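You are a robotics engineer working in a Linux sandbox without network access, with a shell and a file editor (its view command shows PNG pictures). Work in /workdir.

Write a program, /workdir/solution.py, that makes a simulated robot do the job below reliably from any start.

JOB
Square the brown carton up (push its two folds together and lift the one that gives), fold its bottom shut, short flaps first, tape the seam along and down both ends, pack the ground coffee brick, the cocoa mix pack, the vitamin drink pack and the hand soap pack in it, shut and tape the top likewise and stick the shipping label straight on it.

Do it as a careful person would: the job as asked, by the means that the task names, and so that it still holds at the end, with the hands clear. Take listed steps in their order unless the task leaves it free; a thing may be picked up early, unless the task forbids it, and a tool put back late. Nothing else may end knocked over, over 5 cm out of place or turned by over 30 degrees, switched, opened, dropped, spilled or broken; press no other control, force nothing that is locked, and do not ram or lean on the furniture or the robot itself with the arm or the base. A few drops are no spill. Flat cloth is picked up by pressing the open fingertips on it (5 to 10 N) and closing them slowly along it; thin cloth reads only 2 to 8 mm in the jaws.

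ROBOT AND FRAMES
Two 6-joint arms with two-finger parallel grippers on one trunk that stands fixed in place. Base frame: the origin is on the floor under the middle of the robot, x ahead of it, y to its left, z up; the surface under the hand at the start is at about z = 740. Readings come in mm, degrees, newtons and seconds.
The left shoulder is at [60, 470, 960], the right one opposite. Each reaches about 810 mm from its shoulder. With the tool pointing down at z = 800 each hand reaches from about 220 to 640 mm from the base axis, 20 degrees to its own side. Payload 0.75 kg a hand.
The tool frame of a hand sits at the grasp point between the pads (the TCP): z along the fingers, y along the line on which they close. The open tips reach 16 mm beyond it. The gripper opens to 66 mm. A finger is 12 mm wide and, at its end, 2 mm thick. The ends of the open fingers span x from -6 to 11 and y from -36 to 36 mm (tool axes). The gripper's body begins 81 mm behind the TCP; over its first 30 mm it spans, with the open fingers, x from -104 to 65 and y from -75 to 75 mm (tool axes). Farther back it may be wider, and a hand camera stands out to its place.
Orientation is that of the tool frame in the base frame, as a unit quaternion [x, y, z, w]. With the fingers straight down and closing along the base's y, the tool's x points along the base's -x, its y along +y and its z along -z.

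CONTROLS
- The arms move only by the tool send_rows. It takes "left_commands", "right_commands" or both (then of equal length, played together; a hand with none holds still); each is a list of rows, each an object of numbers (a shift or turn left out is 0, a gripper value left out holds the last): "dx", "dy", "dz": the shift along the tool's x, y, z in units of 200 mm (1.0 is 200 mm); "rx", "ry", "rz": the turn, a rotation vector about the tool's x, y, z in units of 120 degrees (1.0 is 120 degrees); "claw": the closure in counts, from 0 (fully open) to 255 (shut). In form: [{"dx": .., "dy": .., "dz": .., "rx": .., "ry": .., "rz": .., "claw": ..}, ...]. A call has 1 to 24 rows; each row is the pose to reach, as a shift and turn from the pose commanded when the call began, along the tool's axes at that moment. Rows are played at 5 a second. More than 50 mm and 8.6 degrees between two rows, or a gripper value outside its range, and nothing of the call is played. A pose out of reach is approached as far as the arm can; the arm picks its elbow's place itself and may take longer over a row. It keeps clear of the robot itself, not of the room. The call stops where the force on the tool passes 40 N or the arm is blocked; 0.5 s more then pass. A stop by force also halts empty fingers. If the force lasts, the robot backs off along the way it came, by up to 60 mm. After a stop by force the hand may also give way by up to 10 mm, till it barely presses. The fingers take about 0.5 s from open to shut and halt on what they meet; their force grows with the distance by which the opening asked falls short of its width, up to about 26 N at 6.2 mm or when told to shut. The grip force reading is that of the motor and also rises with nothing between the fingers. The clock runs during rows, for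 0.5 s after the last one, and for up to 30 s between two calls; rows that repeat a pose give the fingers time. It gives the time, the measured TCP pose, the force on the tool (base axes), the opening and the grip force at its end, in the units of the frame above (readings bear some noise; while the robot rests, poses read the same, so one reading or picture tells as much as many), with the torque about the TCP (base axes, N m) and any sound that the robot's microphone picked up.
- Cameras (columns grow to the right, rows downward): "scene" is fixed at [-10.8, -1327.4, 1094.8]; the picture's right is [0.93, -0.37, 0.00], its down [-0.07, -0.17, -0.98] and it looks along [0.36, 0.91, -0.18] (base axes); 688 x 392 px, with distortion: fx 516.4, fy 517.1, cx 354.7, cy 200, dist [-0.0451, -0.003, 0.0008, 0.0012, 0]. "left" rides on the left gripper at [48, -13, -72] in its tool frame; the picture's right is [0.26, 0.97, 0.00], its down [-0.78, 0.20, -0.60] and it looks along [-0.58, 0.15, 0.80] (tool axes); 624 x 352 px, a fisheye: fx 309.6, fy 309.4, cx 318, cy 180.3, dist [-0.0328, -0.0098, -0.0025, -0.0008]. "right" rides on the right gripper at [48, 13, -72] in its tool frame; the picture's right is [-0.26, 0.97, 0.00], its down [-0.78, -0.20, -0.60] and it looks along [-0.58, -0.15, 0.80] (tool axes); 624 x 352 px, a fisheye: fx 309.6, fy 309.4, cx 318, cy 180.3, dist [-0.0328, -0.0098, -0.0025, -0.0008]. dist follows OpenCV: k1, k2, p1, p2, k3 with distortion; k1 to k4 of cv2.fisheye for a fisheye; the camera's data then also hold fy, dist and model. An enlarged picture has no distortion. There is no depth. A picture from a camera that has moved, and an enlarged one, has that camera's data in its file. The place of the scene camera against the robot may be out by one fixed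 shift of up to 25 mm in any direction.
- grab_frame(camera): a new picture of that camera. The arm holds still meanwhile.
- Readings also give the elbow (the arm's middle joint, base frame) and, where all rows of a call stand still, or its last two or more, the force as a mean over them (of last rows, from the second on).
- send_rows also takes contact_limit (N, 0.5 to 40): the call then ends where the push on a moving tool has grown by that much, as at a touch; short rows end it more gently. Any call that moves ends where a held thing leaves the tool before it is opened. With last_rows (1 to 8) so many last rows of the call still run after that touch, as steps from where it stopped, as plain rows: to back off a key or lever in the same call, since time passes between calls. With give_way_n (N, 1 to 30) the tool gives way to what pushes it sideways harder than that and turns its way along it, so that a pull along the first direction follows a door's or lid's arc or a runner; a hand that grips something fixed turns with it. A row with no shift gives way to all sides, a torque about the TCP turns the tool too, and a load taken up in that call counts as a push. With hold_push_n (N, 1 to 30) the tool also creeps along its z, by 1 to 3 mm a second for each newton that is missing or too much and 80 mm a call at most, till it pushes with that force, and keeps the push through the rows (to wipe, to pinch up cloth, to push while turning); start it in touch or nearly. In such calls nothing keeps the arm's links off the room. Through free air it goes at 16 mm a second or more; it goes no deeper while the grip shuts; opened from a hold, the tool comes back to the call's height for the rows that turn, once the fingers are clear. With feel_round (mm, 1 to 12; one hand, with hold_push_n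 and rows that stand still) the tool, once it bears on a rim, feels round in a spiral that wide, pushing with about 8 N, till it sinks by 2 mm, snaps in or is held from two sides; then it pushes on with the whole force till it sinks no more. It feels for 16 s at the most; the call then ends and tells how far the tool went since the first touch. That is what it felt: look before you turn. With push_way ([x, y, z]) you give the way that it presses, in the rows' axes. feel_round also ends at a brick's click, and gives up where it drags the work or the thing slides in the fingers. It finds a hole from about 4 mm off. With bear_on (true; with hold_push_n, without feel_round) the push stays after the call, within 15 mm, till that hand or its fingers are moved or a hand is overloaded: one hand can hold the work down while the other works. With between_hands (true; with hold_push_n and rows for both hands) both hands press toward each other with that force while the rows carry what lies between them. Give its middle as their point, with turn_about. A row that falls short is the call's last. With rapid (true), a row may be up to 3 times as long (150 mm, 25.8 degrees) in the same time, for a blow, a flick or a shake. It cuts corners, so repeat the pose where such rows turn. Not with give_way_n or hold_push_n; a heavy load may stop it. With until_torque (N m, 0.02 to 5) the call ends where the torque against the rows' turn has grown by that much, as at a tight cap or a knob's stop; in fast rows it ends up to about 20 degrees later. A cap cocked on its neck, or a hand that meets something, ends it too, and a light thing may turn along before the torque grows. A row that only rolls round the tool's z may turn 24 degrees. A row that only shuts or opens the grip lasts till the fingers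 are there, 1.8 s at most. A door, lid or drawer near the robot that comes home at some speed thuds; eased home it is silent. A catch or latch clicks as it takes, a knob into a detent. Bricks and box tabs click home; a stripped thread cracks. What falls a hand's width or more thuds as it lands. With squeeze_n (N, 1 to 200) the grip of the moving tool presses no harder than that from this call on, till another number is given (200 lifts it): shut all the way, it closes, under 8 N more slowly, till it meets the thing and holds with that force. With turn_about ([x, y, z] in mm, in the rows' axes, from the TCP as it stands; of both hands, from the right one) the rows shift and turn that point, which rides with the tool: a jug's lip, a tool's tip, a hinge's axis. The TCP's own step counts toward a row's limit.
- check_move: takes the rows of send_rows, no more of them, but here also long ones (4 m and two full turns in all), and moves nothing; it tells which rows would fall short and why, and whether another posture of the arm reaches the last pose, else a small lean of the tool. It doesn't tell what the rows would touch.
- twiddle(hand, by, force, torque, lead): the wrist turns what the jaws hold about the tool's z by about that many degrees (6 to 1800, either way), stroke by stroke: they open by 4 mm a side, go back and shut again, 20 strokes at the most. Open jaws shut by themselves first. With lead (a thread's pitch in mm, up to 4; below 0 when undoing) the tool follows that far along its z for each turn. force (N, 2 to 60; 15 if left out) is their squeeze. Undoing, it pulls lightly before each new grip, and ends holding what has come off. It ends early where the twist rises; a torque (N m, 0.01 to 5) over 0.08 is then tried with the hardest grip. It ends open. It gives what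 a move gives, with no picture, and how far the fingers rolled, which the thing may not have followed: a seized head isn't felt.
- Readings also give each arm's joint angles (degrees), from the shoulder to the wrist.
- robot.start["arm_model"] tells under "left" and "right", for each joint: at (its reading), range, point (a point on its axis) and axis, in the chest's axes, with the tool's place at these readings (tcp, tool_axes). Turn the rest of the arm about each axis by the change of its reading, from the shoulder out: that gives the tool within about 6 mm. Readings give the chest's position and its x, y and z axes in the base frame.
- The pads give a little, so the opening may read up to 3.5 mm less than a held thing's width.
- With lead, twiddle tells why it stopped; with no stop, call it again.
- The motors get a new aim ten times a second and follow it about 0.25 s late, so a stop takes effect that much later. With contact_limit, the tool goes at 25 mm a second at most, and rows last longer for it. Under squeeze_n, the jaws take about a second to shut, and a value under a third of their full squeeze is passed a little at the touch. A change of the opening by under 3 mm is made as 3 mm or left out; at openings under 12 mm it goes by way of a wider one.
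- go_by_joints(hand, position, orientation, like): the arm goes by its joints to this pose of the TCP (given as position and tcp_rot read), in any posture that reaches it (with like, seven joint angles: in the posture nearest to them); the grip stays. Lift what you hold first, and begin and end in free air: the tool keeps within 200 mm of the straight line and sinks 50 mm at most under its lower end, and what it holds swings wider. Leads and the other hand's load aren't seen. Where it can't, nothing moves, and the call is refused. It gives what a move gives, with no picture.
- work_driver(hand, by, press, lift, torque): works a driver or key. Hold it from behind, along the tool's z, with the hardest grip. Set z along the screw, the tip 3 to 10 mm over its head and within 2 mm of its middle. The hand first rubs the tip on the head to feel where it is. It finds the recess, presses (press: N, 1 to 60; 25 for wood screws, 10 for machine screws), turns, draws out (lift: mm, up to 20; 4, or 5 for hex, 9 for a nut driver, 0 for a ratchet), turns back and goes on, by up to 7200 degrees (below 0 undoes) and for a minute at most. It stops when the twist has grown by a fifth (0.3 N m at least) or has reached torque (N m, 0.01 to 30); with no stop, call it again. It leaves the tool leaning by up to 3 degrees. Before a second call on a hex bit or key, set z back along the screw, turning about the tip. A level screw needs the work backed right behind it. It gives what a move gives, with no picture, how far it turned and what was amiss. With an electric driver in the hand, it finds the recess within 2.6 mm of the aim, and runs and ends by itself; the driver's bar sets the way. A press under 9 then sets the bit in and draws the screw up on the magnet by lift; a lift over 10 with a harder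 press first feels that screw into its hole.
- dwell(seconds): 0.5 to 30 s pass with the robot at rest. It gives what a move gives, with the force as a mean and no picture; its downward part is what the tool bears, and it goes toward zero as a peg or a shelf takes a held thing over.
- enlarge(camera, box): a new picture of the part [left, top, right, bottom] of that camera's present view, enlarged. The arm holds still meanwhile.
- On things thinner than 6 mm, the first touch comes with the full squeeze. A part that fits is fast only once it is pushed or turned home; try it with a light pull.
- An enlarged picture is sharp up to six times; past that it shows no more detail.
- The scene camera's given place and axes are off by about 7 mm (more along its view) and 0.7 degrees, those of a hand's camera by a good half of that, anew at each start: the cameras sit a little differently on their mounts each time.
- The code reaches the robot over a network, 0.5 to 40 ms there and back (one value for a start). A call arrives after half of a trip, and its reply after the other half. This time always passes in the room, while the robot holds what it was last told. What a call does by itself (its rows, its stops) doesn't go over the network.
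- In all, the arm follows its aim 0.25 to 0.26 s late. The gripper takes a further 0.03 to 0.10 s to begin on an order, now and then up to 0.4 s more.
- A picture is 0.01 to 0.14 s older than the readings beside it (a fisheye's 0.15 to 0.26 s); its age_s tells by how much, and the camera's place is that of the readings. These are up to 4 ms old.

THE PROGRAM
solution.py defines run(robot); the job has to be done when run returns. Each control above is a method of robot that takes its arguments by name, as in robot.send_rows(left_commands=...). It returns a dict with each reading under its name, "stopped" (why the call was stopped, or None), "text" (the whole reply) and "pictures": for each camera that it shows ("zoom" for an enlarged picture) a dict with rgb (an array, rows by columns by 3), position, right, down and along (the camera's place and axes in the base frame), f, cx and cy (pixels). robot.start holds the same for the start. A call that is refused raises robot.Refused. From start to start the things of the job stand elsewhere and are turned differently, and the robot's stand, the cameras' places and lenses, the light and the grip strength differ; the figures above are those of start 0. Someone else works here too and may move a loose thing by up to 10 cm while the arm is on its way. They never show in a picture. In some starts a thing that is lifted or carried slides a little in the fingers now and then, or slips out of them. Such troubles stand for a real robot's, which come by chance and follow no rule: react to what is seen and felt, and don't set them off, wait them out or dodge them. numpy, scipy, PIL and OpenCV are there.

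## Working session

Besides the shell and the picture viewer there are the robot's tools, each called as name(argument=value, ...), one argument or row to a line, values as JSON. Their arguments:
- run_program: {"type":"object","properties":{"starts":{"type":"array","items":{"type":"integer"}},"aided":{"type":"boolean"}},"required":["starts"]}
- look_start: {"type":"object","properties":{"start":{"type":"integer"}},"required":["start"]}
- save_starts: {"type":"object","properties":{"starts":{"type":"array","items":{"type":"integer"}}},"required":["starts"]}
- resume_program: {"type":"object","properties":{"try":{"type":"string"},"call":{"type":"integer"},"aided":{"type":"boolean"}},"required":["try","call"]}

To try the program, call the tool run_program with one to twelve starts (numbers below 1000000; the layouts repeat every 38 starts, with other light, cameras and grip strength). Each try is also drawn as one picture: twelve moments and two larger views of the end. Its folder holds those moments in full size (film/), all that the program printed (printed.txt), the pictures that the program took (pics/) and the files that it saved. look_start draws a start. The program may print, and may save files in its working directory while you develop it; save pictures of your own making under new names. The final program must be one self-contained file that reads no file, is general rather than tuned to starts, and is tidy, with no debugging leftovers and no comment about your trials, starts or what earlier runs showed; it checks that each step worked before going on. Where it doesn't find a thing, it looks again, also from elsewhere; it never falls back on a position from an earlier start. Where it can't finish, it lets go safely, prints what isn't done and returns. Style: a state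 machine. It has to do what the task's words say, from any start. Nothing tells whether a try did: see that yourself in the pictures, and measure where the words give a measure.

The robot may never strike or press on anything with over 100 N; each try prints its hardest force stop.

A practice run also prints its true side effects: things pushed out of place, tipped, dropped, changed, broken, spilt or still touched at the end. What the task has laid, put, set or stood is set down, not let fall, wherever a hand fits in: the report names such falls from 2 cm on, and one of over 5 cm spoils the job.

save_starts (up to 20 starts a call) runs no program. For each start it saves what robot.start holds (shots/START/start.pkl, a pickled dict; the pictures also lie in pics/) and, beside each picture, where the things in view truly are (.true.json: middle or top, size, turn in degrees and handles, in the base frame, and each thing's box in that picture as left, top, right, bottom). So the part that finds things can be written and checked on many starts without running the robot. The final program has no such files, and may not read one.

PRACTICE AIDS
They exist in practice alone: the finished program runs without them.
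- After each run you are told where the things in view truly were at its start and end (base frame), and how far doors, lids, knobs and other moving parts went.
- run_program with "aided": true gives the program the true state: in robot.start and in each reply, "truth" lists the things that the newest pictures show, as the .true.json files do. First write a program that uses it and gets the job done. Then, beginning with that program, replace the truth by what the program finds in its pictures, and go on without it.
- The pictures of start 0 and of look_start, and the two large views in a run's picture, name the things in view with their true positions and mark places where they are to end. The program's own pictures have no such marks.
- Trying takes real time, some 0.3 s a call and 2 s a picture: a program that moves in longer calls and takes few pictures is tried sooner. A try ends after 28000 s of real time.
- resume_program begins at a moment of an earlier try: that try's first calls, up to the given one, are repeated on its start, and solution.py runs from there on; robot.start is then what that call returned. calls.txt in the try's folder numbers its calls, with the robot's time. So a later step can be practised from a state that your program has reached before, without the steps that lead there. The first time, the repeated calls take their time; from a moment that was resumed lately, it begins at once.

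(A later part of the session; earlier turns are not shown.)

```bash
cd /workdir && ls && cat dev/cfg.py && wc -l src/*.py && cat src/h_skills.py
```

```text
an
build.sh
dev
devmode.sh
dry.py
final.sh
old
pics
runs
sh.sh
sheet.py
shots
showtrue.py
solution.py
src
start0
vs.sh
STOP=('STAND_UP','RECOVER'); TRACE=('SQUARE_UP',); HELP=False; START=9; PICS=None; FINE=0
   284 src/a_geometry.py
   266 src/b_things.py
   334 src/c_rig.py
   436 src/d_sight.py
   191 src/e_ways.py
   212 src/f_job.py
   244 src/g_plan.py
   457 src/h_skills.py
   348 src/i_job.py
  2772 total


# ---------------------------------------------------------------------------------------------
# Handling
# ---------------------------------------------------------------------------------------------

class Worker(Planner):
    """The pieces of handwork that the job is made of."""

    def withdraw(self, sides, back=25, up=30, step=15):
        """Takes hands off what they touch."""
        for side in sides:
            self.rig[side].exert()
        self.rig.move({side: reachable(side, shift(backed(self.rig[side].goal(), back), up * Z)) for side in sides}, step)

    def free_hand(self, side):
        """After trouble: takes a hand out of the work. It keeps only a pack, the gun or the label."""
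        arm = self.rig[side]
        held = arm.held
        arm.exert()
        if held and arm.width < held.thing.grasp[0]:
            held.release()
        elif held and held.thing is self.carton:
            self.rig.move({side: shift(arm.goal(), (TABLE - skin(held.boxes(), 500)[:, 2].min()) * Z)}, 10)
            held.release()
        if not arm.held:
            self.rig.grip(side, arm.width + 20, 3, squeeze_n=FULL_SQUEEZE)
        if clearance(skin(arm.boxes()), self.obstacles()[1:] + self.rig[other(side)].boxes()) < 40 or arm.goal()[2, 3] < TABLE + 80:
            self.withdraw([side], *((0, 110) if arm.held else (55, 30)), step=10)

    def drag(self, options, force):
        """Presses the shut fingers on something and slides it along, each hand by the handiest of its ways."""
        rig = self.rig
        ways = {side: self.approach(side, [[shift(way[0], 25 * Z)] + way for way in options[side]], SHUT)[1:]
                for side in options}
        rig.settle(*ways)
        rig.move({side: way[0] for side, way in ways.items()}, 9)
        for side in ways:
            rig[side].exert(-force * Z, EDGE)
        rig.stay(ways)
        rig.move({side: way[1:] for side, way in ways.items()}, 13)
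        self.withdraw(ways, 0, 35)

    def nudge(self, pack):
        side, way = self.nudge_plan(pack)
        self.rest(other(side))
        self.drag({side: [way]}, 6)
        pack.values[:2] += (way[1] - way[0])[:2, 3]
        pack.sure = False
        if side == RIGHT:
            self.rest(RIGHT)

    def take(self, thing, grip):
        """Picks a pack or the gun up. Returns False if it no longer lies where it was seen."""
        rig, side, last = self.rig, thing.hand, thing.values.copy()
        self.approach(side, [[backed(thing.frame() @ grip, 50), thing.frame() @ grip]], thing.opening)
        thing.sure = False
        if self.measure(thing, self.look(side), (14, 8, 4, 3)) < FITS or norm(thing.values - last) > 12:
            thing.values = last
            return False
        M = thing.frame() @ grip
        rig.move({side: backed(M, 27)}, 15)
        rig.settle(side)
        rig.move({side: M}, 9)
        miss = at(inv(rig[side].tool()), M[:3, 3]) * (1, 0, 1)
        rig.grip(side, SHUT, squeeze_n=thing.squeeze)
        if not rig[side].grasps(thing):
            raise Trouble(f"the {thing.name} is not in the jaws")
        rig[side].held = Held(thing, rig[side], pose(miss) @ inv(grip))
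        if thing is self.gun:
            self.gun.marks = handle_marks(self.look(side)[0])
        rig.move({side: reachable(side, shift(M, thing.hover * Z))}, 10)
        return True

    def take_gun(self):
        """Picks the gun up. Jaws that are set askew turn it into line as they shut."""
        grip = self.gun_grip(self.gun.frame())
        if self.take(self.gun, grip):
            held = self.rig[RIGHT].held
            held.taken = held.taken @ grip @ inv(GUN_GRIP)

    def gun_sits_well(self):
        """Whether the gun still sits in the jaws as it was taken. If not, notes how far it has slid."""
        (first_edge, first_end), (edge, end) = self.gun.marks, handle_marks(self.look(RIGHT)[0])
        along, down = end * first_edge / edge - first_end, (first_edge / edge - 1) * HANDLE_DEPTH
        print("   slide", round(along), round(down)) #DEV
        if along < 20 and down < 14:
            return True
        self.rig[RIGHT].held.taken = inv(GUN_GRIP) @ pose((along, 0, -down))
        return False

    def check_hold(self):
        """Measures how far the pack in the left hand has slid."""
        held = self.rig[LEFT].held
        self.rig.settle(LEFT)
        if self.measure(held, self.look(LEFT), (12, 7, 4, 3)) < FITS:
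            held.values[:] = 0

    def set_down(self, thing, M):
        """Lowers a thing in the hand till its frame is at M, and lets go of it."""
        rig, side = self.rig, thing.hand
        held = rig[side].held
        self.approach(side, [[reachable(side, shift(held.hand_for(M), thing.hover * Z)), held.hand_for(M)]], step=28)
        if thing in self.packs:
            self.check_hold()
        rig.move({side: shift(held.hand_for(M), 15 * Z)}, 15)
        rig.settle(side)
        rig.move({side: shift(held.hand_for(M), -Z)}, 6)
        held.release()
        rig.grip(side, thing.opening, 3, squeeze_n=FULL_SQUEEZE)
        self.withdraw([side], 50, 0)

    def meet_folds(self, wall, higher):
        """Brings the fingertips to the lying carton's two folds. At a flat one, the table tells the height;
        one that is partly open is pushed back to the squaring spot."""
        rig, carton = self.rig, self.carton

        def hands(gap, height=0.0):
            return {LEFT: shift(fixed_fold_stop(carton, wall, gap), height * Z),
                    RIGHT: shift(rising_fold_push(carton, wall, gap), height * Z)}

        offset = (self.squaring_spot[:2] - carton.values[:2]) @ carton.frame()[:2, 0]
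        home = carton.moved(carton.values[:3] + offset * (carton.stance == "tube") * np.r_[carton.frame()[:2, 0], 0])
        for side in SIDES:
            later = [M for hand, M in squaring_ways(home) if hand == side]
            self.approach(side, [[hands(16, 30)[side], hands(0)[side]] + later[1:]], SHUT)
        rig.move(hands(10, 7), 12)
        rig.settle(*SIDES)
        if carton.stance == "flat":
            for side in SIDES:
                rig[side].exert(-3 * Z, EDGE)
            rig.move({LEFT: hands(6)[LEFT], RIGHT: hands(6, -4.5)[RIGHT]}, 4)
            higher += rig[RIGHT].lag()[2] - 1.5
            rig[RIGHT].exert()
            rig.move({RIGHT: hands(5, higher)[RIGHT]}, 3)
            rig.settle(RIGHT, within=0.8, along=Z)
        rig.move({LEFT: hands(0)[LEFT], RIGHT: hands(0, higher)[RIGHT]}, 3)
        if carton.stance == "tube":
            carton.values = home.values
            rig.move(hands(0), 8)

    def push_open(self, first):
        """Pushes the folds together and lifts the one that gives, till the walls stand upright."""
        rig, carton = self.rig, self.carton

        def squeeze(wall, share=1.0):
            push = share * np.interp(wall, (7, 14, 25, 45, 90), (16, 13, 9, 5, 3)) * carton.frame()[:3, 0]
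            rig[LEFT].exert(push - np.interp(wall, (25, 62), (3, 1)) * Z, EDGE)
            rig[RIGHT].exert(-push - np.interp(wall, (45, 90), (0, 9)) * Z, EDGE)

        def apart():
            return norm(at(rig[LEFT].tool(), EDGE) - at(rig[RIGHT].tool(), EDGE))

        def go(*walls, step=7):
            rig.move({LEFT: [fixed_fold_stop(carton, wall) for wall in walls],
                      RIGHT: [rising_fold_push(carton, wall) for wall in walls]}, step)

        for share in (0.5, 1):
            squeeze(first, share)
            rig.stay(SIDES, 2)
        before = apart()
        for wall in (wall for wall in (7, 14, 25, 35, 45, 54, 62, 69, 75, 83, 90) if wall > first + 3):
            squeeze(wall)
            go(wall)
            if wall == 35 and first < 10 and apart() > before - 7:
                go(20, 4, step=12)
                raise Trouble("the carton did not open")
        carton.stance, carton.values[Carton.WALL] = "tube", 90

    def lean_over(self):
        """Leans the walls over as far as they go, so that they spring back to about square."""
        rig, carton = self.rig, self.carton
        rig[LEFT].exert()
        rig[RIGHT].exert(-10 * Z - 2 * carton.frame()[:3, 0], EDGE)
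        rig.move({LEFT: fixed_fold_stop(carton, 100), RIGHT: rising_fold_push(carton, 96)}, 12)
        self.rest(LEFT)
        rig.move({RIGHT: [rising_fold_push(carton, wall) for wall in (105, 115, 125, 137)]}, 11)
        rig[RIGHT].exert(-4 * Z, EDGE)
        rig.move({RIGHT: [rising_fold_push(carton, wall) for wall in (125, 112, 100, 90)]}, 11)
        rig[RIGHT].exert()
        rig.move({RIGHT: [shift(rising_fold_push(carton, 85, gap), up * Z) for gap, up in ((3, 4), (14, 14), (30, 45))]}, 7)
        carton.values[Carton.WALL] = 84

    def pinch(self, poses):
        """Shuts the jaws on flaps, and moves the hands to where the flaps lie flat in the jaws."""
        self.rig.stay(poses, 2, dict.fromkeys(poses, SHUT), squeeze_n=FULL_SQUEEZE)
        self.rig.move(poses, 7)
        for side in poses:
            if not self.rig[side].grasps(self.carton):
                raise Trouble(f"the {side} hand has no flap in its jaws")

    def quarter_turn(self):
        """Lifts the lying tube by its upper bottom flap, and stands it on its top flaps."""
        rig, carton, arm = self.rig, self.carton, self.rig[RIGHT]
        standing = self.landing()
        self.rest(LEFT)
        for rise in (55, 125):
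            ways = [quarter_turn_way(carton, standing, lean, rise) for lean in (20, 10, 30)]
            outline = at(inv(ways[0][-1]), skin(standing.boxes(), 40))
            if min(clearance(at(M, outline), self.obstacles(carton)[2:], 30) for M in ways[0][5:-1]) > 20:
                break
        way = self.approach(RIGHT, ways, 50)
        end = way[-1]
        rig.move({RIGHT: way[1:3]}, 12)
        self.pinch({RIGHT: way[3]})
        carton.stance, carton.values = standing.stance, standing.values
        arm.held = Held(carton, arm, inv(end) @ carton.frame())
        rig.move({RIGHT: way[4]}, 12)
        rig.move({RIGHT: way[5:-1] + [shift(end, 45 * Z)]}, 24, 5)
        rig.settle(RIGHT)
        rig.move({RIGHT: [shift(end, 15 * Z), shift(end, 2 * Z)]}, 7)
        rig.grip(RIGHT, 44, 3)
        arm.held = None
        self.withdraw([RIGHT], 60, 0)

    def spread_at(self, spot):
        """Takes the standing carton by both long flaps, draws it to a spot, trues it up and spreads those flaps."""
        rig, carton = self.rig, self.carton
        stages = [carton.moved(carton.values[:3] + share * (spot - carton.values[:3])) for share in np.linspace(0, 1, 5)]
        if carton.stance == "upturned":
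            stages += [carton.moved(spot, wall=wall) for wall in (90 + 10 * np.sign(90 - carton.values[Carton.WALL]), 90)]
        ways = {}
        for side in SIDES:
            angle = min(carton.values[Carton.LONG_FLAP[side]], -14)
            ways[side] = [long_flap_pinch(carton, side)] + [long_flap_pinch(stage, side, angle) for stage in stages]
            ways[side] += [long_flap_pinch(stages[-1], side, spread) for spread in (-45, -60, -75, -55, -36)]
            self.approach(side, [[backed(ways[side][0], 50)] + ways[side]], 44)
        rig.settle(*SIDES)
        rig.move({side: way[0] for side, way in ways.items()}, 12)
        self.pinch({side: way[1] for side, way in ways.items()})
        rig.move({side: way[2:] for side, way in ways.items()}, 12)
        carton.values = np.r_[stages[-1].values[:Carton.LEFT_FLAP], -35, -35]
        rig.stay(SIDES, 3, dict.fromkeys(SIDES, 40))
        self.withdraw(SIDES, 55, 0)

    def fold_short(self, flap):
        """Bends a short flap inward in the jaws, then presses it well past level so that it stays low."""
        rig, carton, arm = self.rig, self.carton, self.rig[RIGHT]
        first = max(carton.values[flap], 8)
        start = short_flap_pinch(carton, flap, carton.values[flap])
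        bends = [short_flap_pinch(carton, flap, angle) for angle in np.linspace(first, 60, 4)]
        stages = np.array([(60, 57, 13), (60, 54, 13), (62, 49, 17), (66, 43, 23), (71, 37, 30), (77, 31, 37), (83, 25, 43),
                           (89, 19, 47), (95, 14, 50), (102, 10, 50), (110, 7, 50), (117, 5, 50), (124, 5, 50), (124, 5, 50)])
        presses = [short_flap_press(carton, flap, *stage) for stage in stages]
        leaves = [shift(short_flap_press(carton, flap, bend, 5, 50), up * Z) for bend, up in ((100, 10), (90, 105))]
        self.approach(RIGHT, [[backed(start, 45), start] + bends + presses], 60)
        rig.move({RIGHT: start}, 12)
        self.pinch({RIGHT: bends[0]})
        rig.move({RIGHT: bends[1:]}, 8)
        arm.exert(-3 * Z, END)
        rig.play({RIGHT: arm.follow(presses, arm.goal_q)}, {RIGHT: list(stages[:, 2])})
        arm.exert()
        rig.move({RIGHT: leaves}, 15)
        carton.values[flap] = 75

    def fold_long(self, side):
        """Pushes a long flap down from outside, and keeps it down."""
        rig, carton, flap = self.rig, self.carton, Carton.LONG_FLAP[side]
        outward = SIGN[side] * carton.mouth()[:3, 1]
        way = [long_flap_push(carton, side, angle) for angle in np.linspace(carton.values[flap] - 6, 90, 9)]
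        self.approach(side, [[shift(way[0], 30 * outward)] + way], SHUT)
        rig.move({side: way[:-3]}, 8)
        rig[side].exert(-4 * Z - 3 * outward, END)
        rig.move({side: way[-3:-1]}, 6)
        rig[side].exert(-9 * Z, END)
        rig.move({side: way[-1]}, 5)
        print("   lag", side, rig[side].lag().round()) #DEV
        if rig[side].lag()[2] > 14:
            raise Trouble(f"the {side} long flap does not go down")
        carton.values[flap] = 90

    def hold_shorts(self):
        rig, carton = self.rig, self.carton
        way = self.approach(LEFT, [short_flaps_hold(carton)], OPEN)
        rig.move({LEFT: way[1]}, 14)
        for force, M in ((4, way[2]), (8, way[3])):
            rig[LEFT].exert(-force * Z, END)
            rig.move({LEFT: M}, 6)
        carton.values[[Carton.FAR, Carton.NEAR]] = 95

    def span_seam(self):
        """The left hand holds both long flaps down."""
        rig, carton = self.rig, self.carton
        way = self.approach(LEFT, [[seam_span(carton, height) for height in (75, 55, 3)]], OPEN)
        rig.move({LEFT: way[1]}, 12)
        rig[LEFT].exert(-14 * Z, END)
        rig.move({LEFT: way[2]}, 7)
        print("   lag span", rig[LEFT].lag().round()) #DEV
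        if rig[LEFT].lag()[2] > 12:
            raise Trouble("the long flaps do not go down")
        carton.values[Carton.FAR:] = 90

    def leave_flap(self, side):
        self.rig[side].exert()
        aside = (15 if side == LEFT else -70) * self.carton.mouth()[:3, 1]
        self.rig.move({side: shift(self.rig[side].goal(), aside + 75 * Z)}, 14)

    def roll(self, push, *places, step=8):
        """Moves the gun's roller through places (along, height, tilt) while it presses (along, up)."""
        arm, mouth = self.rig[RIGHT], self.carton.mouth()
        arm.exert(mouth[:3, :3] @ vec(push[0], 0, push[1]), arm.held.in_tool()[:3, 3])
        self.rig.move({RIGHT: [arm.held.hand_for(gun_at(self.carton, *place)) for place in places]}, step, 3)

    def aim_gun(self, place):
        """The gun pivots in the jaws. The left camera shows how far the roller is off the seam by that."""
        rig, held = self.rig, self.rig[RIGHT].held
        across = np.arange(-80.0, 81)
        band = np.stack(np.meshgrid(np.arange(-16, 5, 4), [-9], across, indexing="ij"), -1).reshape(6, -1, 3)
        for _ in range(5):
            self.roll((0, 0), place, step=10)
            rig.settle(RIGHT, within=3)
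            view = self.look(LEFT)[0]
            profile = sample(view.tint("tape"), view.project(at(held.frame(), band))).mean(0)
            match = np.convolve(profile, np.repeat((-1, 1, -1), (8, 48, 8)) / 48, "same")
            aside = across[match.argmax()] if match.max() > 0.3 else 0
            print("   aim", aside) #DEV
            held.values[4] += math.degrees(aside / norm(GUN_GRIP[:3, 3]))
            if match.max() > 0.5 and abs(aside) < 6:
                return
        raise Trouble("the gun's roller is not to be seen")

    def tape_far_end(self):
        """Draws the tape up the far wall and onto the flaps, which the left hand holds down."""
        rig, carton, held = self.rig, self.carton, self.rig[RIGHT].held
        twin = carton.changed(carton.values)
        self.measure(twin, self.look(LEFT), (20, 12, 7, 4, 3), plain=0.5)
        carton.values[:3] = twin.values[:3]
        held.values[4] = -8
        self.approach(RIGHT, [[held.hand_for(gun_at(carton, *place)) for place in TAPE_WAY]], step=24)
        if not self.gun_sits_well():
            raise Trouble("the gun has slid in the jaws")
        self.aim_gun(TAPE_WAY[0])
        self.roll((0, 0), *TAPE_WAY[1:3], step=15)
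        rig.settle(RIGHT, within=3)
        self.roll((-4, 0), (114, -48, 85), (94, -48, 94), step=6)
        self.roll((-4, 1), (94, -8, 94), step=5)
        self.roll((-2, 1), (112, 8, 86), TAPE_WAY[3], step=6)
        self.aim_gun((104, 36, 82))
        self.land_gun(103, 82)
        self.roll((-1, -4), (102, 11, 82), (65, 10, 81), step=6)
        self.note_roller_on_top()

    def note_roller_on_top(self):
        """The gun creeps along the jaws. Where its roller bears on the flaps, the hand's height tells how far."""
        held = self.rig[RIGHT].held
        held.taken = held.taken @ pose((at(inv(self.carton.mouth()), held.frame()[:3, 3])[2] - ROLLER) * X)

    def land_gun(self, along, tilt):
        """Lowers the roller in steps till it bears on the flaps."""
        arm = self.rig[RIGHT]
        free = arm.lag()[2]
        for height in range(30, 5, -6):
            self.roll((0, 0), (along, height, tilt))
            if arm.lag()[2] > free + 4:
                return self.note_roller_on_top()

    def tape_near_end(self):
        """The left hand steps aside. The roller goes over the near edge, presses it, and rubs down the wall twice."""
        rig, carton = self.rig, self.carton
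        self.withdraw([LEFT], 25, 25)
        way = self.approach(LEFT, [[side_hold(carton, 30), side_hold(carton, 3)]], SHUT)
        rig[LEFT].exert(-14 * Z, END)
        rig.move({LEFT: way[1]}, 7)
        lowest = at(carton.mouth(), (-125, 0, -50))
        tilt = np.clip(math.degrees(math.atan2(PLATFORM[1] - lowest[2], lowest[0] - PLATFORM[0])), 27, 40)
        self.roll((-1, -4), (0, 9, 77), (-112, 9, 68), step=10)
        self.roll((-1, -2), (-128, 9, 66), step=4)
        self.roll((0, 0), (-142, 6, 62), (-140, -5, 42), step=7)
        self.roll((4, 0), (-121, -5, 40), step=6)
        self.roll((0, 0), (-138, -5, 40), (-138, -11, tilt), step=8)
        self.roll((6, 0), (-118, -11, tilt), step=6)
        for push_up, height in ((-1, -46), (0, -4), (-1, -46)):
            self.roll((6, push_up), (-118, height, tilt), step=4)
        self.roll((4, 0), (-124, -50, 58), step=5)
        self.roll((0, 0), (-140, -35, 58), (-150, 80, 50), step=15)
        self.withdraw([LEFT], 40, 30)

    def half_turn(self):
        """Both hands press on the long walls, lift the carton, roll it over and set it on its taped bottom."""
        rig, carton = self.rig, self.carton
        spot = self.turning_spot()
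        turned = carton.moved(spot, "upright", 180 - carton.values[Carton.WALL], [0] * 4)
        ways = {side: half_turn_way(carton, side)[:4] + half_turn_way(carton.moved(spot), side)[3:] for side in SIDES}

        def go(first, last, step):
            rig.move({side: way[first:last] for side, way in ways.items()}, step, 4.5)

        for side in SIDES:
            self.approach(side, [ways[side]], OPEN)
        go(1, 2, 10)
        rig.settle(*SIDES)
        for side in SIDES:
            rig[side].exert(-10 * SIGN[side] * carton.mouth()[:3, 1], TIP)
        go(2, 3, 2)
        go(3, -3, 10)
        go(-3, -2, 6)
        carton.stance, carton.values = turned.stance, turned.values
        for side in SIDES:
            rig[side].exert()
        go(-2, None, 10)

    def stow(self, pack):
        """Lowers the pack in the left hand into the carton, and lets go of it close over the floor."""
        rig, arm = self.rig, self.rig[LEFT]
        held = arm.held
        self.approach(LEFT, [packing_way(self.carton, pack, inv(held.in_tool()))], step=28)
        self.check_hold()
        way = packing_way(self.carton, pack, inv(held.in_tool()))
        rig.move({LEFT: way[1]}, 14)
        rig.settle(LEFT)
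        rig.move({LEFT: way[2:]}, 9)
        held.release()
        pack.floor = TABLE + Carton.FLOOR
        rig.grip(LEFT, pack.size[1] + 7, 3, squeeze_n=FULL_SQUEEZE)
        rig.move({LEFT: [backed(way[-1], 25)] + way[1::-1]}, 14)

    def peel_label(self):
        rig, arm, feeder = self.rig, self.rig[LEFT], self.feeder
        grip = self.peeling_grip()
        way = self.approach(LEFT, [peeling_way(feeder, grip)], 40)
        rig.move({LEFT: way[1]}, 9)
        rig.settle(LEFT)
        rig.move({LEFT: way[2]}, 6)
        miss = at(inv(arm.tool()), way[2][:3, 3]) * (1, 0, 1)
        rig.grip(LEFT, SHUT, 3, squeeze_n=FULL_SQUEEZE)
        rig.move({LEFT: way[3:]}, 7)
        feeder.has_label = False
        arm.held = Held(Label(feeder.label_place(), (14, 6)), arm, pose(miss) @ inv(grip))

    def lay_label(self):
        """Lays the label down. The right hand holds it while the finger under it is drawn out."""
        rig, arm, place = self.rig, self.rig[LEFT], self.carton.label_place()
        arm.held.values *= (1, 0, 1, 0, 1, 0)
        way = sticking_way(self.carton, inv(arm.held.in_tool()))
        rig.move({LEFT: way[0]}, 10)
        rig.settle(LEFT)
        rig.move({LEFT: way[1:-1]}, 8)
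        rig.settle(LEFT)
        rig.move({LEFT: way[-1]}, 4)
        arm.held = None
        self.dab_label([(30, 0)], 10)
        leaves = [shift(way[-1], place[:3, :3] @ vec(along, 0, up)) for along, up in ((-2, 7), (-30, 9), (-50, 25), (-70, 70))]
        rig.move({LEFT: leaves[0]}, 3, openings={LEFT: 14})
        rig.move({LEFT: leaves[1]}, 4)
        rig.move({LEFT: leaves[2:]}, 10)

    def dab_label(self, points, force):
        """The right hand presses on points of the label, one after the other, and stays on the last."""
        rig, place = self.rig, self.carton.label_place()
        presses = [label_press(place, *point) for point in points]
        if not rig[RIGHT].forces:
            self.approach(RIGHT, [[shift(presses[0], 30 * Z)] + presses], SHUT)
        for M in presses:
            rig[RIGHT].exert()
            rig.move({RIGHT: [shift(rig[RIGHT].goal(), 16 * Z), shift(M, 16 * Z), M]}, 12)
            rig[RIGHT].exert(-force * Z, EDGE)
            rig.stay([RIGHT], 2)
```

```bash
cd /workdir && cat src/i_job.py src/f_job.py
```

```text
# ---------------------------------------------------------------------------------------------
# The state machine
# ---------------------------------------------------------------------------------------------

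class State(Enum):
    LOOK_ROUND = auto()
    MAKE_ROOM = auto()
    SLIDE_CARTON = auto()
    SQUARE_UP = auto()
    CHECK_SQUARE = auto()
    STAND_UP = auto()
    SPREAD_FLAPS = auto()
    FOLD_SHORT_FLAPS = auto()
    FOLD_LONG_FLAPS = auto()
    FETCH_GUN = auto()
    TAPE_SEAM = auto()
    PUT_GUN_BACK = auto()
    CHECK_TAPE = auto()
    TURN_OVER = auto()
    CHECK_TURN = auto()
    CHECK_PACKS = auto()
    FETCH_PACK = auto()
    STOW_PACK = auto()
    CLEAR_WAY = auto()
    FETCH_LABEL = auto()
    STICK_LABEL = auto()
    PRESS_LABEL = auto()
    RECOVER = auto()
    GIVE_UP = auto()
    DONE = auto()


# Where the job is taken up again after trouble, if not in the state that had it.
FALLBACK = {State.SQUARE_UP: State.CHECK_SQUARE, State.STAND_UP: State.CHECK_SQUARE,
            State.FOLD_LONG_FLAPS: State.FOLD_SHORT_FLAPS, State.FETCH_GUN: State.PUT_GUN_BACK,
            State.TAPE_SEAM: State.PUT_GUN_BACK, State.TURN_OVER: State.CHECK_TURN,
            State.FETCH_PACK: State.CHECK_PACKS, State.STOW_PACK: State.CHECK_PACKS, State.FETCH_LABEL: State.CLEAR_WAY}
FAULTS = Trouble, ValueError, LookupError, ArithmeticError
MOST_TROUBLES, MOST_VISITS, MOST_TAPE_PASSES = 5, 30, 4
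END_UP = {"upturned": "bottom", "upright": "top"}


class Job(Worker):
    """Each state has a method of its name, which returns the next state."""

    def __init__(self, robot):
        super().__init__(robot)
        self.state = self.resume = State.LOOK_ROUND
        self.visits, self.troubles, self.passes = Counter(), Counter(), Counter()
        self.gun_place = None
        self.undone = ["squaring the carton up", "taping the bottom", *(f"packing the {pack.name}" for pack in self.packs),
                       "taping the top", "sticking the label on"]

    def run(self):
        while self.state is not State.DONE:
            self.visits[self.state] += 1
            try:
                if self.visits[self.state] > MOST_VISITS:
                    self.state = State.GIVE_UP
                self.state = self.step()
            except FAULTS as trouble:
                print(f"{self.state.name}: {trouble}")
                if not isinstance(trouble, Trouble): import traceback; print(traceback.format_exc()) #DEV
                self.troubles[self.state] += 1
                if self.state is not State.RECOVER:
                    self.resume = FALLBACK.get(self.state, self.state)
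                self.state = State.RECOVER if self.troubles[self.state] < MOST_TROUBLES else State.GIVE_UP
        print("Not done: " + ", ".join(self.undone) if self.undone else "The job is done.")

    def step(self):
        return getattr(self, self.state.name.lower())()

    def tick_off(self, task):
        self.undone = [other_task for other_task in self.undone if other_task != task]

    def note_gun_place(self):
        """The gun is to go back to where it lies now, in line with the jaws that take it."""
        self.gun_place = self.gun.frame() @ self.gun_grip(self.gun.frame()) @ inv(GUN_GRIP)

    def gun_in_place(self):
        return np.less(gap_between(self.gun.frame(), self.gun_place), (25, 12)).all()

    def recover(self):
        for side in (RIGHT, LEFT):
            self.free_hand(side)
        for side in SIDES:
            self.rig.wake(side)
        held = self.rig[LEFT].held
        if held and held.thing in self.packs:
            self.set_down(held.thing, held.thing.frame())
        self.rest(*(side for side in SIDES if not self.rig[side].held))
        return self.resume

    def give_up(self):
        for side in (RIGHT, LEFT):
            with contextlib.suppress(*FAULTS):
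                self.free_hand(side)
                held = self.rig[side].held
                if held and held.thing in self.things():
                    self.set_down(held.thing, self.gun_place if held.thing is self.gun else held.thing.frame())
                self.rest(side)
        return State.DONE

    def look_round(self):
        for side in SIDES:
            self.rig.wake(side)
        self.survey()
        self.note_gun_place()
        self.choose_spots()
        self.rest(RIGHT)
        return State.MAKE_ROOM

    def make_room(self):
        """Parks the packs that lie where the carton is to be worked on."""
        for pack in self.packs:
            if not pack.sure:
                self.locate(pack, LEFT)
        zones = self.work_zones()
        waiting = [pack for pack in self.packs if pack.moves < 1 and clearance(skin(pack.boxes(), 15), zones) < -6]
        if not waiting:
            self.rest(LEFT)
            return State.SLIDE_CARTON
        pack, grip, spot = self.next_to_park(waiting) or (waiting[0], None, None)
        if grip is None:
            self.nudge(pack)
        elif self.take(pack, grip):
            self.set_down(pack, pack.frame(spot))
            pack.moves += 1
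        return State.MAKE_ROOM

    def slide_carton(self):
        """Slides the flat carton to the squaring spot: one hand shifts it, two hands turn it."""
        carton = self.carton
        self.locate(carton, RIGHT)
        _, shifted, turned, goal = self.slide_plan()
        turn, far = wrap(turned.values[2] - carton.values[2]), norm(shifted.middle() - carton.middle()) > 30
        if abs(turn) < 1 and norm(goal.middle() - carton.middle()) < 12:
            return State.SQUARE_UP
        if abs(turn) < 1 or far:
            stages, points = [carton, shifted, goal if abs(turn) < 1 else shifted], {RIGHT: vec(10, 0, 8)}
        else:
            angles = np.linspace(0, np.clip(turn, -65, 65), 6)[1:]
            stages = [carton] + [carton.centred(shifted.middle(), carton.values[2] + angle) for angle in angles]
            points = turning_points(carton, stages[-1])
        self.drag({side: drag_ways(side, [at(stage.frame(), point) for stage in stages]) for side, point in points.items()}, 8)
        carton.values = stages[-1].values
        self.rest(LEFT)
        return State.SLIDE_CARTON

    def square_up(self):
        carton = self.carton
        wall = 2 if carton.stance == "flat" else carton.values[Carton.WALL]
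        self.meet_folds(wall, (0, -1, 1)[(self.visits[self.state] - 1) % 3])
        self.push_open(wall)
        self.lean_over()
        return State.CHECK_SQUARE

    def check_square(self):
        carton = self.carton
        spot = carton.values[:3] if carton.lies() else self.squaring_spot
        self.inspect(*(carton.moved(spot, stance, wall, [0] * 4)
                       for stance, wall in (("tube", 84), ("tube", 55), ("tube", 28), ("flat", 2))))
        if carton.stance == "flat":
            return State.SLIDE_CARTON
        if carton.lies() and carton.values[Carton.WALL] < 68:
            return State.SQUARE_UP
        self.tick_off("squaring the carton up")
        return State.STAND_UP if carton.lies() else State.SPREAD_FLAPS

    def stand_up(self):
        self.quarter_turn()
        return State.CHECK_SQUARE

    def spread_flaps(self):
        """Draws the standing carton to where it is to be packed or shut, and spreads its long flaps."""
        self.inspect()
        packing = self.carton.stance == "upright" and not all(pack.packed() for pack in self.packs)
        self.spread_at(self.packing_spot if packing else self.closing_spot)
        self.rest(LEFT)
        return State.CHECK_PACKS if packing else State.FOLD_SHORT_FLAPS

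    def fold_short_flaps(self):
        carton = self.carton
        self.inspect(*(carton.moved(carton.values[:3], flaps=(70, 70, *long_flaps))
                       for long_flaps in ((-32, -32), (-32, 48), (48, 48)) if carton.values[Carton.RIGHT_FLAP] > 0))
        raised = [flap for flap in (Carton.FAR, Carton.NEAR) if carton.values[flap] < 50]
        displaced = norm(carton.values[:2] - self.closing_spot[:2]) > 30 or abs(carton.values[Carton.WALL] - 90) > 8
        if displaced and min(carton.values[Carton.LEFT_FLAP:]) < 0 or raised and max(carton.values[Carton.LEFT_FLAP:]) > 0:
            return State.SPREAD_FLAPS
        if not raised:
            return State.FOLD_LONG_FLAPS
        self.fold_short(raised[0])
        return State.FOLD_SHORT_FLAPS

    def fold_long_flaps(self):
        carton = self.carton
        self.rest(RIGHT)
        shorts_free = carton.values[Carton.LEFT_FLAP] < 20
        if shorts_free:
            self.hold_shorts()
        self.fold_long(RIGHT)
        if shorts_free:
            self.withdraw([LEFT], 90, 15)
        self.fold_long(LEFT)
        self.leave_flap(LEFT)
        carton.values[Carton.LEFT_FLAP] = 50
        self.span_seam()
        self.leave_flap(RIGHT)
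        return State.FETCH_GUN

    def fetch_gun(self):
        self.inspect()
        self.locate(self.gun, RIGHT)
        if not self.gun_in_place():
            self.note_gun_place()
        self.take_gun()
        if self.rig[RIGHT].held and not self.gun_sits_well():
            self.set_down(self.gun, self.gun_place)
        return State.TAPE_SEAM if self.rig[RIGHT].held else State.FETCH_GUN

    def tape_seam(self):
        self.passes[self.carton.stance] += 1
        self.tape_far_end()
        self.tape_near_end()
        self.rest(LEFT)
        return State.PUT_GUN_BACK

    def put_gun_back(self):
        if self.rig[RIGHT].held:
            self.rig[RIGHT].held.values[:] = 0
            self.gun_sits_well()
            self.set_down(self.gun, self.gun_place)
        self.locate(self.gun, RIGHT)
        if self.gun_in_place():
            return State.CHECK_TAPE
        self.take_gun()
        return State.PUT_GUN_BACK

    def check_tape(self):
        """Goes on if the tape is whole. If not, the seam is taped again."""
        carton = self.carton
        self.inspect(carton.moved(carton.values[:3], flaps=(80, 80, 48, 48)))
        if max(carton.values[Carton.LEFT_FLAP:]) < 75:
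            return State.FOLD_LONG_FLAPS
        carton.values[Carton.FAR:] = 90
        gaps = self.tape_gaps()
        if not gaps:
            self.tick_off(f"taping the {END_UP[carton.stance]}")
        elif self.passes[carton.stance] < MOST_TAPE_PASSES:
            print("The tape has a gap at the " + " and the ".join(gaps))
            self.rest(RIGHT)
            self.span_seam()
            return State.FETCH_GUN
        return State.TURN_OVER if carton.stance == "upturned" else State.CLEAR_WAY

    def turn_over(self):
        self.half_turn()
        self.rest(LEFT)
        return State.CHECK_TURN

    def check_turn(self):
        carton = self.carton
        self.inspect(*(carton.moved(carton.values[:3], stance, flaps=[angle] * 4)
                       for stance, angle in (("upright", 0), ("upturned", 90)) if stance != carton.stance))
        return State.SPREAD_FLAPS if carton.stance == "upright" else State.TURN_OVER

    def check_packs(self):
        self.inspect()
        self.look_inside()
        self.rest(RIGHT)
        for pack in self.packs:
            if pack.packed():
                self.tick_off(f"packing the {pack.name}")
        displaced = norm(self.carton.values[:2] - self.packing_spot[:2]) > 35
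        return State.SPREAD_FLAPS if displaced or all(pack.packed() for pack in self.packs) else State.FETCH_PACK

    def fetch_pack(self):
        pack = next(pack for pack in self.packs if not pack.packed())
        if not pack.sure:
            self.locate(pack, LEFT)
        grip = self.packing_grip(pack)
        if grip is None:
            self.nudge(pack)
            self.rest(LEFT)
            return State.CHECK_PACKS
        return State.STOW_PACK if self.take(pack, grip) else State.FETCH_PACK

    def stow_pack(self):
        self.inspect()
        self.rest(RIGHT)
        self.stow(self.rig[LEFT].held.thing)
        self.rest(LEFT)
        return State.CHECK_PACKS

    def clear_way(self):
        """Draws the carton aside if it stands in the left hand's way to the label."""
        carton = self.carton
        self.inspect()
        self.rest(RIGHT)
        self.locate(self.feeder, LEFT)
        spot = self.labelling_spot()
        if norm(spot - carton.values[:3]) < 1 or self.visits[self.state] > 3:
            return State.FETCH_LABEL
        self.rest(LEFT)
        self.drag({RIGHT: [[top_press(RIGHT, at(stage.mouth(), 2 * Z), 10) for stage in (carton, carton.moved(spot))]]}, 12)
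        carton.values[:3] = spot
        return State.CLEAR_WAY

    def fetch_label(self):
        self.peel_label()
        return State.STICK_LABEL

    def stick_label(self):
        arm = self.rig[LEFT]
        if not arm.held:
            return State.PRESS_LABEL
        self.approach(LEFT, [sticking_way(self.carton, inv(arm.held.taken))], step=24)
        self.rig.settle(LEFT)
        for height in (230, 300):
            self.gaze(RIGHT, arm.held.landmarks(), [vec(x, y, height) for x in (0, 50, 100) for y in (-40, -90)])
            arm.held.values[:] = 0
            if self.measure(arm.held, self.look(RIGHT), (20, 12, 7, 4, 3)) > FITS:
                self.lay_label()
                self.rest(LEFT)
                return State.PRESS_LABEL
        arm.held, self.feeder.has_label = None, True
        self.rest(LEFT)
        return State.CLEAR_WAY

    def press_label(self):
        """Presses the label on all over, and checks that it lies straight."""
        carton = self.carton
        self.dab_label([(along, across) for along in (38, 0, -38) for across in (-20, 20)], 8)
        self.withdraw([RIGHT], 0, 40)
        self.inspect()
        label = Label(carton.label_place())
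        self.gaze(RIGHT, label.landmarks(), [vec(x, y, 260) for x in (0, -50, 50) for y in (-40, -90)])
        found = self.measure(label, self.look(RIGHT), (20, 12, 7, 4, 3)) > FITS
        if found and np.less(gap_between(label.frame(), carton.label_place()), (15, 5)).all():
            self.tick_off("sticking the label on")
        self.rest(RIGHT)
        return State.DONE


def run(robot):
    Job(robot).run()


# ---------------------------------------------------------------------------------------------
# What the robot knows of its workplace, and how it looks about
# ---------------------------------------------------------------------------------------------

# Joint angles (left, right) from which the hands' cameras look over the table, with well varied wrists.
SURVEY = (((14, 10, 110, 46, 37, 152), (49, 36, 64, 8, 73, 136)),
          ((52, 35, 67, -8, 71, 103), (-11, 9, 111, 36, 55, 132)),
          ((43, 41, 59, 29, 96, -8), (-38, 27, 99, 50, 107, 11)),
          ((2, -16, 147, 71, 57, -27), (42, 7, 109, 37, 50, 17)),
          ((74, 34, 81, -67, 93, -102), (47, 19, 104, -58, 92, -82)),
          ((65, 17, 97, -53, 23, -106), (37, -33, 160, -86, 37, -17)),
          ((17, 37, 65, 64, 102, 57), (36, 30, 73, 37, 82, 0)),
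          ((15, 5, 85, 0, 85, 15), (-8, 0, 85, 0, 80, -8)))
FITS = 0.45     # the share of a silhouette that has to lie on edges
REST = vec(12, 0, 88, 0, 88, 12)
PLATFORM = 182, 835     # the front and top of what the arms are mounted on
FURNITURE = [box(np.eye(4), (-400, 1500), (-1500, 1500), (TABLE - 200, TABLE)),
             box(np.eye(4), (-400, PLATFORM[0]), (-700, 700), (775, PLATFORM[1]))]


class Workplace:
    """The things on the table, and the means to get about between them and to measure them."""

    def __init__(self, robot):
        self.rig = Rig(robot)
        self.carton, self.gun, self.feeder = Carton(), Gun(), Feeder()
        self.packs = [Pack("ground coffee brick", "yellow", (100, 52, 40), (1, -1)),
                      Pack("cocoa mix pack", "purple", (95, 52, 36), (-1, 1)),
                      Pack("vitamin drink pack", "orange", (85, 45, 30), (1, 1)),
                      Pack("hand soap pack", "green", (70, 45, 30), (-1, -1))]
        self.near_edge = self.left_edge = None
        self.leaflet, self.seen = [], set()

    def things(self):
        return [self.carton, self.gun, self.feeder] + [pack for pack in self.packs if not pack.packed()]

    def obstacles(self, *ignored):
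        ignored += tuple(arm.held.thing for arm in self.rig.arms.values() if arm.held)
        return FURNITURE + self.leaflet + [b for thing in self.things() if thing in self.seen and thing not in ignored
                                           for b in thing.boxes()]

    def approach(self, side, ways, opening=None, step=36):
        """Travels to the beginning of the handiest of some ways, and returns that way."""
        hand, options = skin(hand_boxes(np.eye(4), SHUT), 40), []
        for way in ways:
            if found := self.rig[side].posture_for(way):
                room = min(clearance(at(M, hand), FURNITURE[1:], 15) for M in way)
                options.append((found[0] + 10 * (15 - room), found[1], way))
        trouble = Trouble(f"the {side} arm cannot reach {ways[0][-1][:3, 3].round() if ways else 'its work'}")
        for _, q, way in sorted(options, key=lambda option: option[0])[:4]:
            try:
                self.rig.travel(side, q, self.obstacles(), opening, step)
                return way
            except Stopped:
                raise
            except Trouble as failure:
                trouble = failure
        raise trouble

    def rest(self, *sides):
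        for side in sides:
            if np.abs(self.rig[side].goal_q - REST).max() > 1:
                self.rig.travel(side, REST, self.obstacles())

    def gaze(self, side, points, offsets):
        """Brings a hand's camera to one of the offsets from some points, with as many of them in view as can be."""
        arm, mount = self.rig[side], nominal_mount(side)
        body, obstacles = skin(arm.body(OPEN), 40), self.obstacles() + self.rig[other(side)].boxes()
        fingers, options = finger_boxes(inv(mount), OPEN, 4), []
        for offset, roll, tilt in itertools.product(offsets, range(0, 360, 30), (-14, -4)):
            camera = pose(points.mean(0) + offset, aim(-offset, rot(Z, roll) @ X) @ rot(X, tilt))
            local, M = at(inv(camera), points), camera @ inv(mount)
            shown = (np.abs(np.arctan2(local[:, :2], local[:, 2:])) < (0.9, 0.55)).all(1) & ~hidden(0 * Z, local, fingers)
            if reach(side, M) < 575 and clearance(at(M, body), obstacles, 30) > 25 and arm.posture_for([M]):
                options.append((shown.mean(), M))
        most = max((share for share, _ in options), default=0)
        self.approach(side, [[M] for share, M in options if share > most - 0.1], OPEN)

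    def look(self, *sides):
        self.rig.call("dwell", seconds=0.5)
        return [View(self.rig.picture(side), self.rig, side) for side in sides]

    def measure(self, thing, views, radii=(12, 7, 4, 3), **options):
        """Fits a thing to the views. Returns the share of its silhouette that lies on their edges."""
        screens = [b for o in self.things() if o.name != thing.name and o in self.seen for b in o.boxes()]
        on_edges, in_view = fit(views, [thing], radii, screens, **options).get(thing, (0, 0))
        self.support = on_edges, in_view #DEV
        return on_edges / max(in_view, 25)

    def measure_carton(self, carton, views):
        """Fits the carton to the views, and once more if a flap turns out to stand at quite another angle."""
        share = self.measure(carton, views, (30, 20, 12, 7, 4, 3), plain=0.15)
        if not carton.lies() and not carton.shut():
            values = scanned_flaps(carton, views)
            if (values != carton.values).any():
                carton.values = values
                share = self.measure(carton, views, plain=0.15)
        return share

    def locate(self, thing, side):
        """Looks for a thing that lies on the table: where it was last seen, then from higher up and round about."""
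        last, middle = thing.values.copy(), thing.middle()
        height = 300 if thing is self.carton else 220
        for aside, more in ((0 * X, 0), (0 * X, 110), (110 * Y, 60), (-110 * Y, 60), (-110 * X, 60), (110 * X, 60)):
            target = middle + aside
            home = toward_shoulder(side, target)
            self.gaze(side, thing.landmarks() + aside, [(height + more) * unit(Z + slant * home) for slant in (0.15, 0.5, 0.9)])
            views = self.look(side)
            match = find(thing, views, area_round(target, 340 if thing is self.carton else 260), self.backdrop())
            if abs(wrap(thing.values[2] - last[2])) > 90 and thing.period == 180:
                thing.values = thing.reversed().values
            if match > 0.4 and self.measure(thing, views) > FITS:
                self.seen.add(thing)
                thing.sure = True
                return
            thing.values = last.copy()
        raise Trouble(f"the {thing.name} is not to be seen")

    def inspect(self, *guesses):
        """Measures the opened carton's place and folds from two sides. Guesses are other shapes that it may have."""
        carton, results = self.carton, []
        home = toward_shoulder(RIGHT, carton.mouth()[:3, 3])
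        for distance, slants, enough in ((390, (0.7, 0.5), 0.5), (450, (0.3, 0.5, 1), 0.42)):
            views = []
            for asides in ((20, 35), (-20, -35)):
                self.gaze(RIGHT, carton.landmarks(), [distance * unit(Z + slant * rot(Z, aside) @ home)
                                                      for aside in asides for slant in slants])
                views += self.look(RIGHT)
            for moved in (False, True):
                for shape in (carton, *guesses):
                    twin = shape.changed(search(shape, views) if moved else shape.values)
                    share = self.measure_carton(twin, views)
                    results.append((share - 0.05 * (shape is not carton), twin))
                share, twin = max(results, key=lambda result: result[0])
                if share > (enough if moved else 0.6):
                    carton.values, carton.stance = twin.values, twin.stance
                    self.share = share #DEV
                    return
        raise Trouble("the carton is not to be seen as it should be")

    def tape_gaps(self):
        """The stretches of the tape's track on which the right camera finds a gap, also from a second side."""
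        carton, gaps = self.carton, []
        far, near = ([(end, 0, z) for z in (-10, -27, -43)] for end in (114, -114))
        stretches = {"far end": (far, ((80, 120), [-190], (40, 90, 140)), ((60, 110), [-120], (170, 220))),
                     "near end": (near, ((-90, -140), [-170], (90, 140, 190)), ((-80, -130), (-40, 40), (200, 250))),
                     "seam": ([(along, 0, 2) for along in range(-99, 100, 18)],
                              ((-60, 0), (-100, -160), [300]), ((-150, 120), (0, -60), [260]))}
        for name, (track, *viewpoints) in stretches.items():
            mouth, shown = carton.mouth(), np.zeros(len(track), bool)
            face = np.concatenate([at(mouth, np.add(track, (0, aside, 0))) for aside in (-55, 0, 55)])
            for offsets in viewpoints:
                self.gaze(RIGHT, face, [mouth[:3, :3] @ offset for offset in itertools.product(*offsets)])
                views, twin = self.look(RIGHT), carton.changed(carton.values)
                self.measure(twin, views, plain=0.15)
                shown |= tape_shows(views[0], at(twin.mouth(), track), mouth[:3, 1])
                if shown.all():
                    break
            else:
                gaps.append(name)
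        return gaps

    def look_inside(self):
        """Notes which packs show on the open carton's floor."""
        carton = self.carton
        floor = at(carton.frame(), list(itertools.product(range(-100, 101, 5), range(-65, 66, 5), [40])))
        self.gaze(RIGHT, floor[::13], [vec(x, y, 320) for x in (0, -30) for y in (0, -30)])
        view = self.look(RIGHT)[0]
        pixels = view.project(floor[view.sees(floor, carton.boxes())])
        print("   inside", np.round([25 * sample(view.tint(pack.tint), pixels).sum() / pack.size[0] / pack.size[1] for pack in self.packs], 1)) #DEV
        for pack in (pack for pack in self.packs if not pack.sure):
            inside = 25 * sample(view.tint(pack.tint), pixels).sum() > 0.2 * pack.size[0] * pack.size[1]
            pack.floor = TABLE + Carton.FLOOR * inside

    def backdrop(self):
        return self.leaflet + [box(pose((740, 0, TABLE)), (0, 500), span(2000), span(100))]

    def learn_colours(self, views, carton=None):
        for arm in self.rig.arms.values():
            arm.card = card_chroma([view for view in views if view.arm is arm], carton)
        for view in views:
            view.tints.clear()

    def survey(self):
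        """Finds everything, and learns the errors of the arms and cameras from how the views agree."""
        rig, carton, views = self.rig, self.carton, []
        for postures in SURVEY:
            rig.swing({side: [vec(*q)] for side, q in zip(SIDES, postures)})
            views += self.look(*SIDES)
        self.learn_colours(views)
        if find(carton, views, WHOLE_TABLE) < 0.3:
            raise Trouble("the carton is not to be seen")
        fit(views, [carton], (40, 30, 20, 12, 7, 4), calibrate=True)
        self.learn_colours(views, carton)
        carton.values = max((carton, carton.reversed()), key=lambda twin: slit_darkness(twin, views)).values
        self.near_edge, self.left_edge, self.leaflet = table_limits(views)
        self.seen, taken = {carton}, self.backdrop()
        for thing in self.things()[1:]:
            if find(thing, views, WHOLE_TABLE, taken) > 0.25:
                self.seen.add(thing)
                taken += grown(thing.boxes(), 15)
        self.feeder.values[2] = wrap(self.feeder.values[2], 180)
        fit(views, [thing for thing in self.things() if thing in self.seen - {self.gun}], (12, 8, 5, 3, 3), calibrate=True)
        for thing in self.things():
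            side = RIGHT if thing is self.gun else LEFT
            thing.sure = thing in self.seen
            if not thing.sure:
                thing.values[:2] = SHOULDER[side][:2] + (400, -200 if side == LEFT else -100)
            if not thing.sure or thing is self.gun:
                self.locate(thing, side)
```

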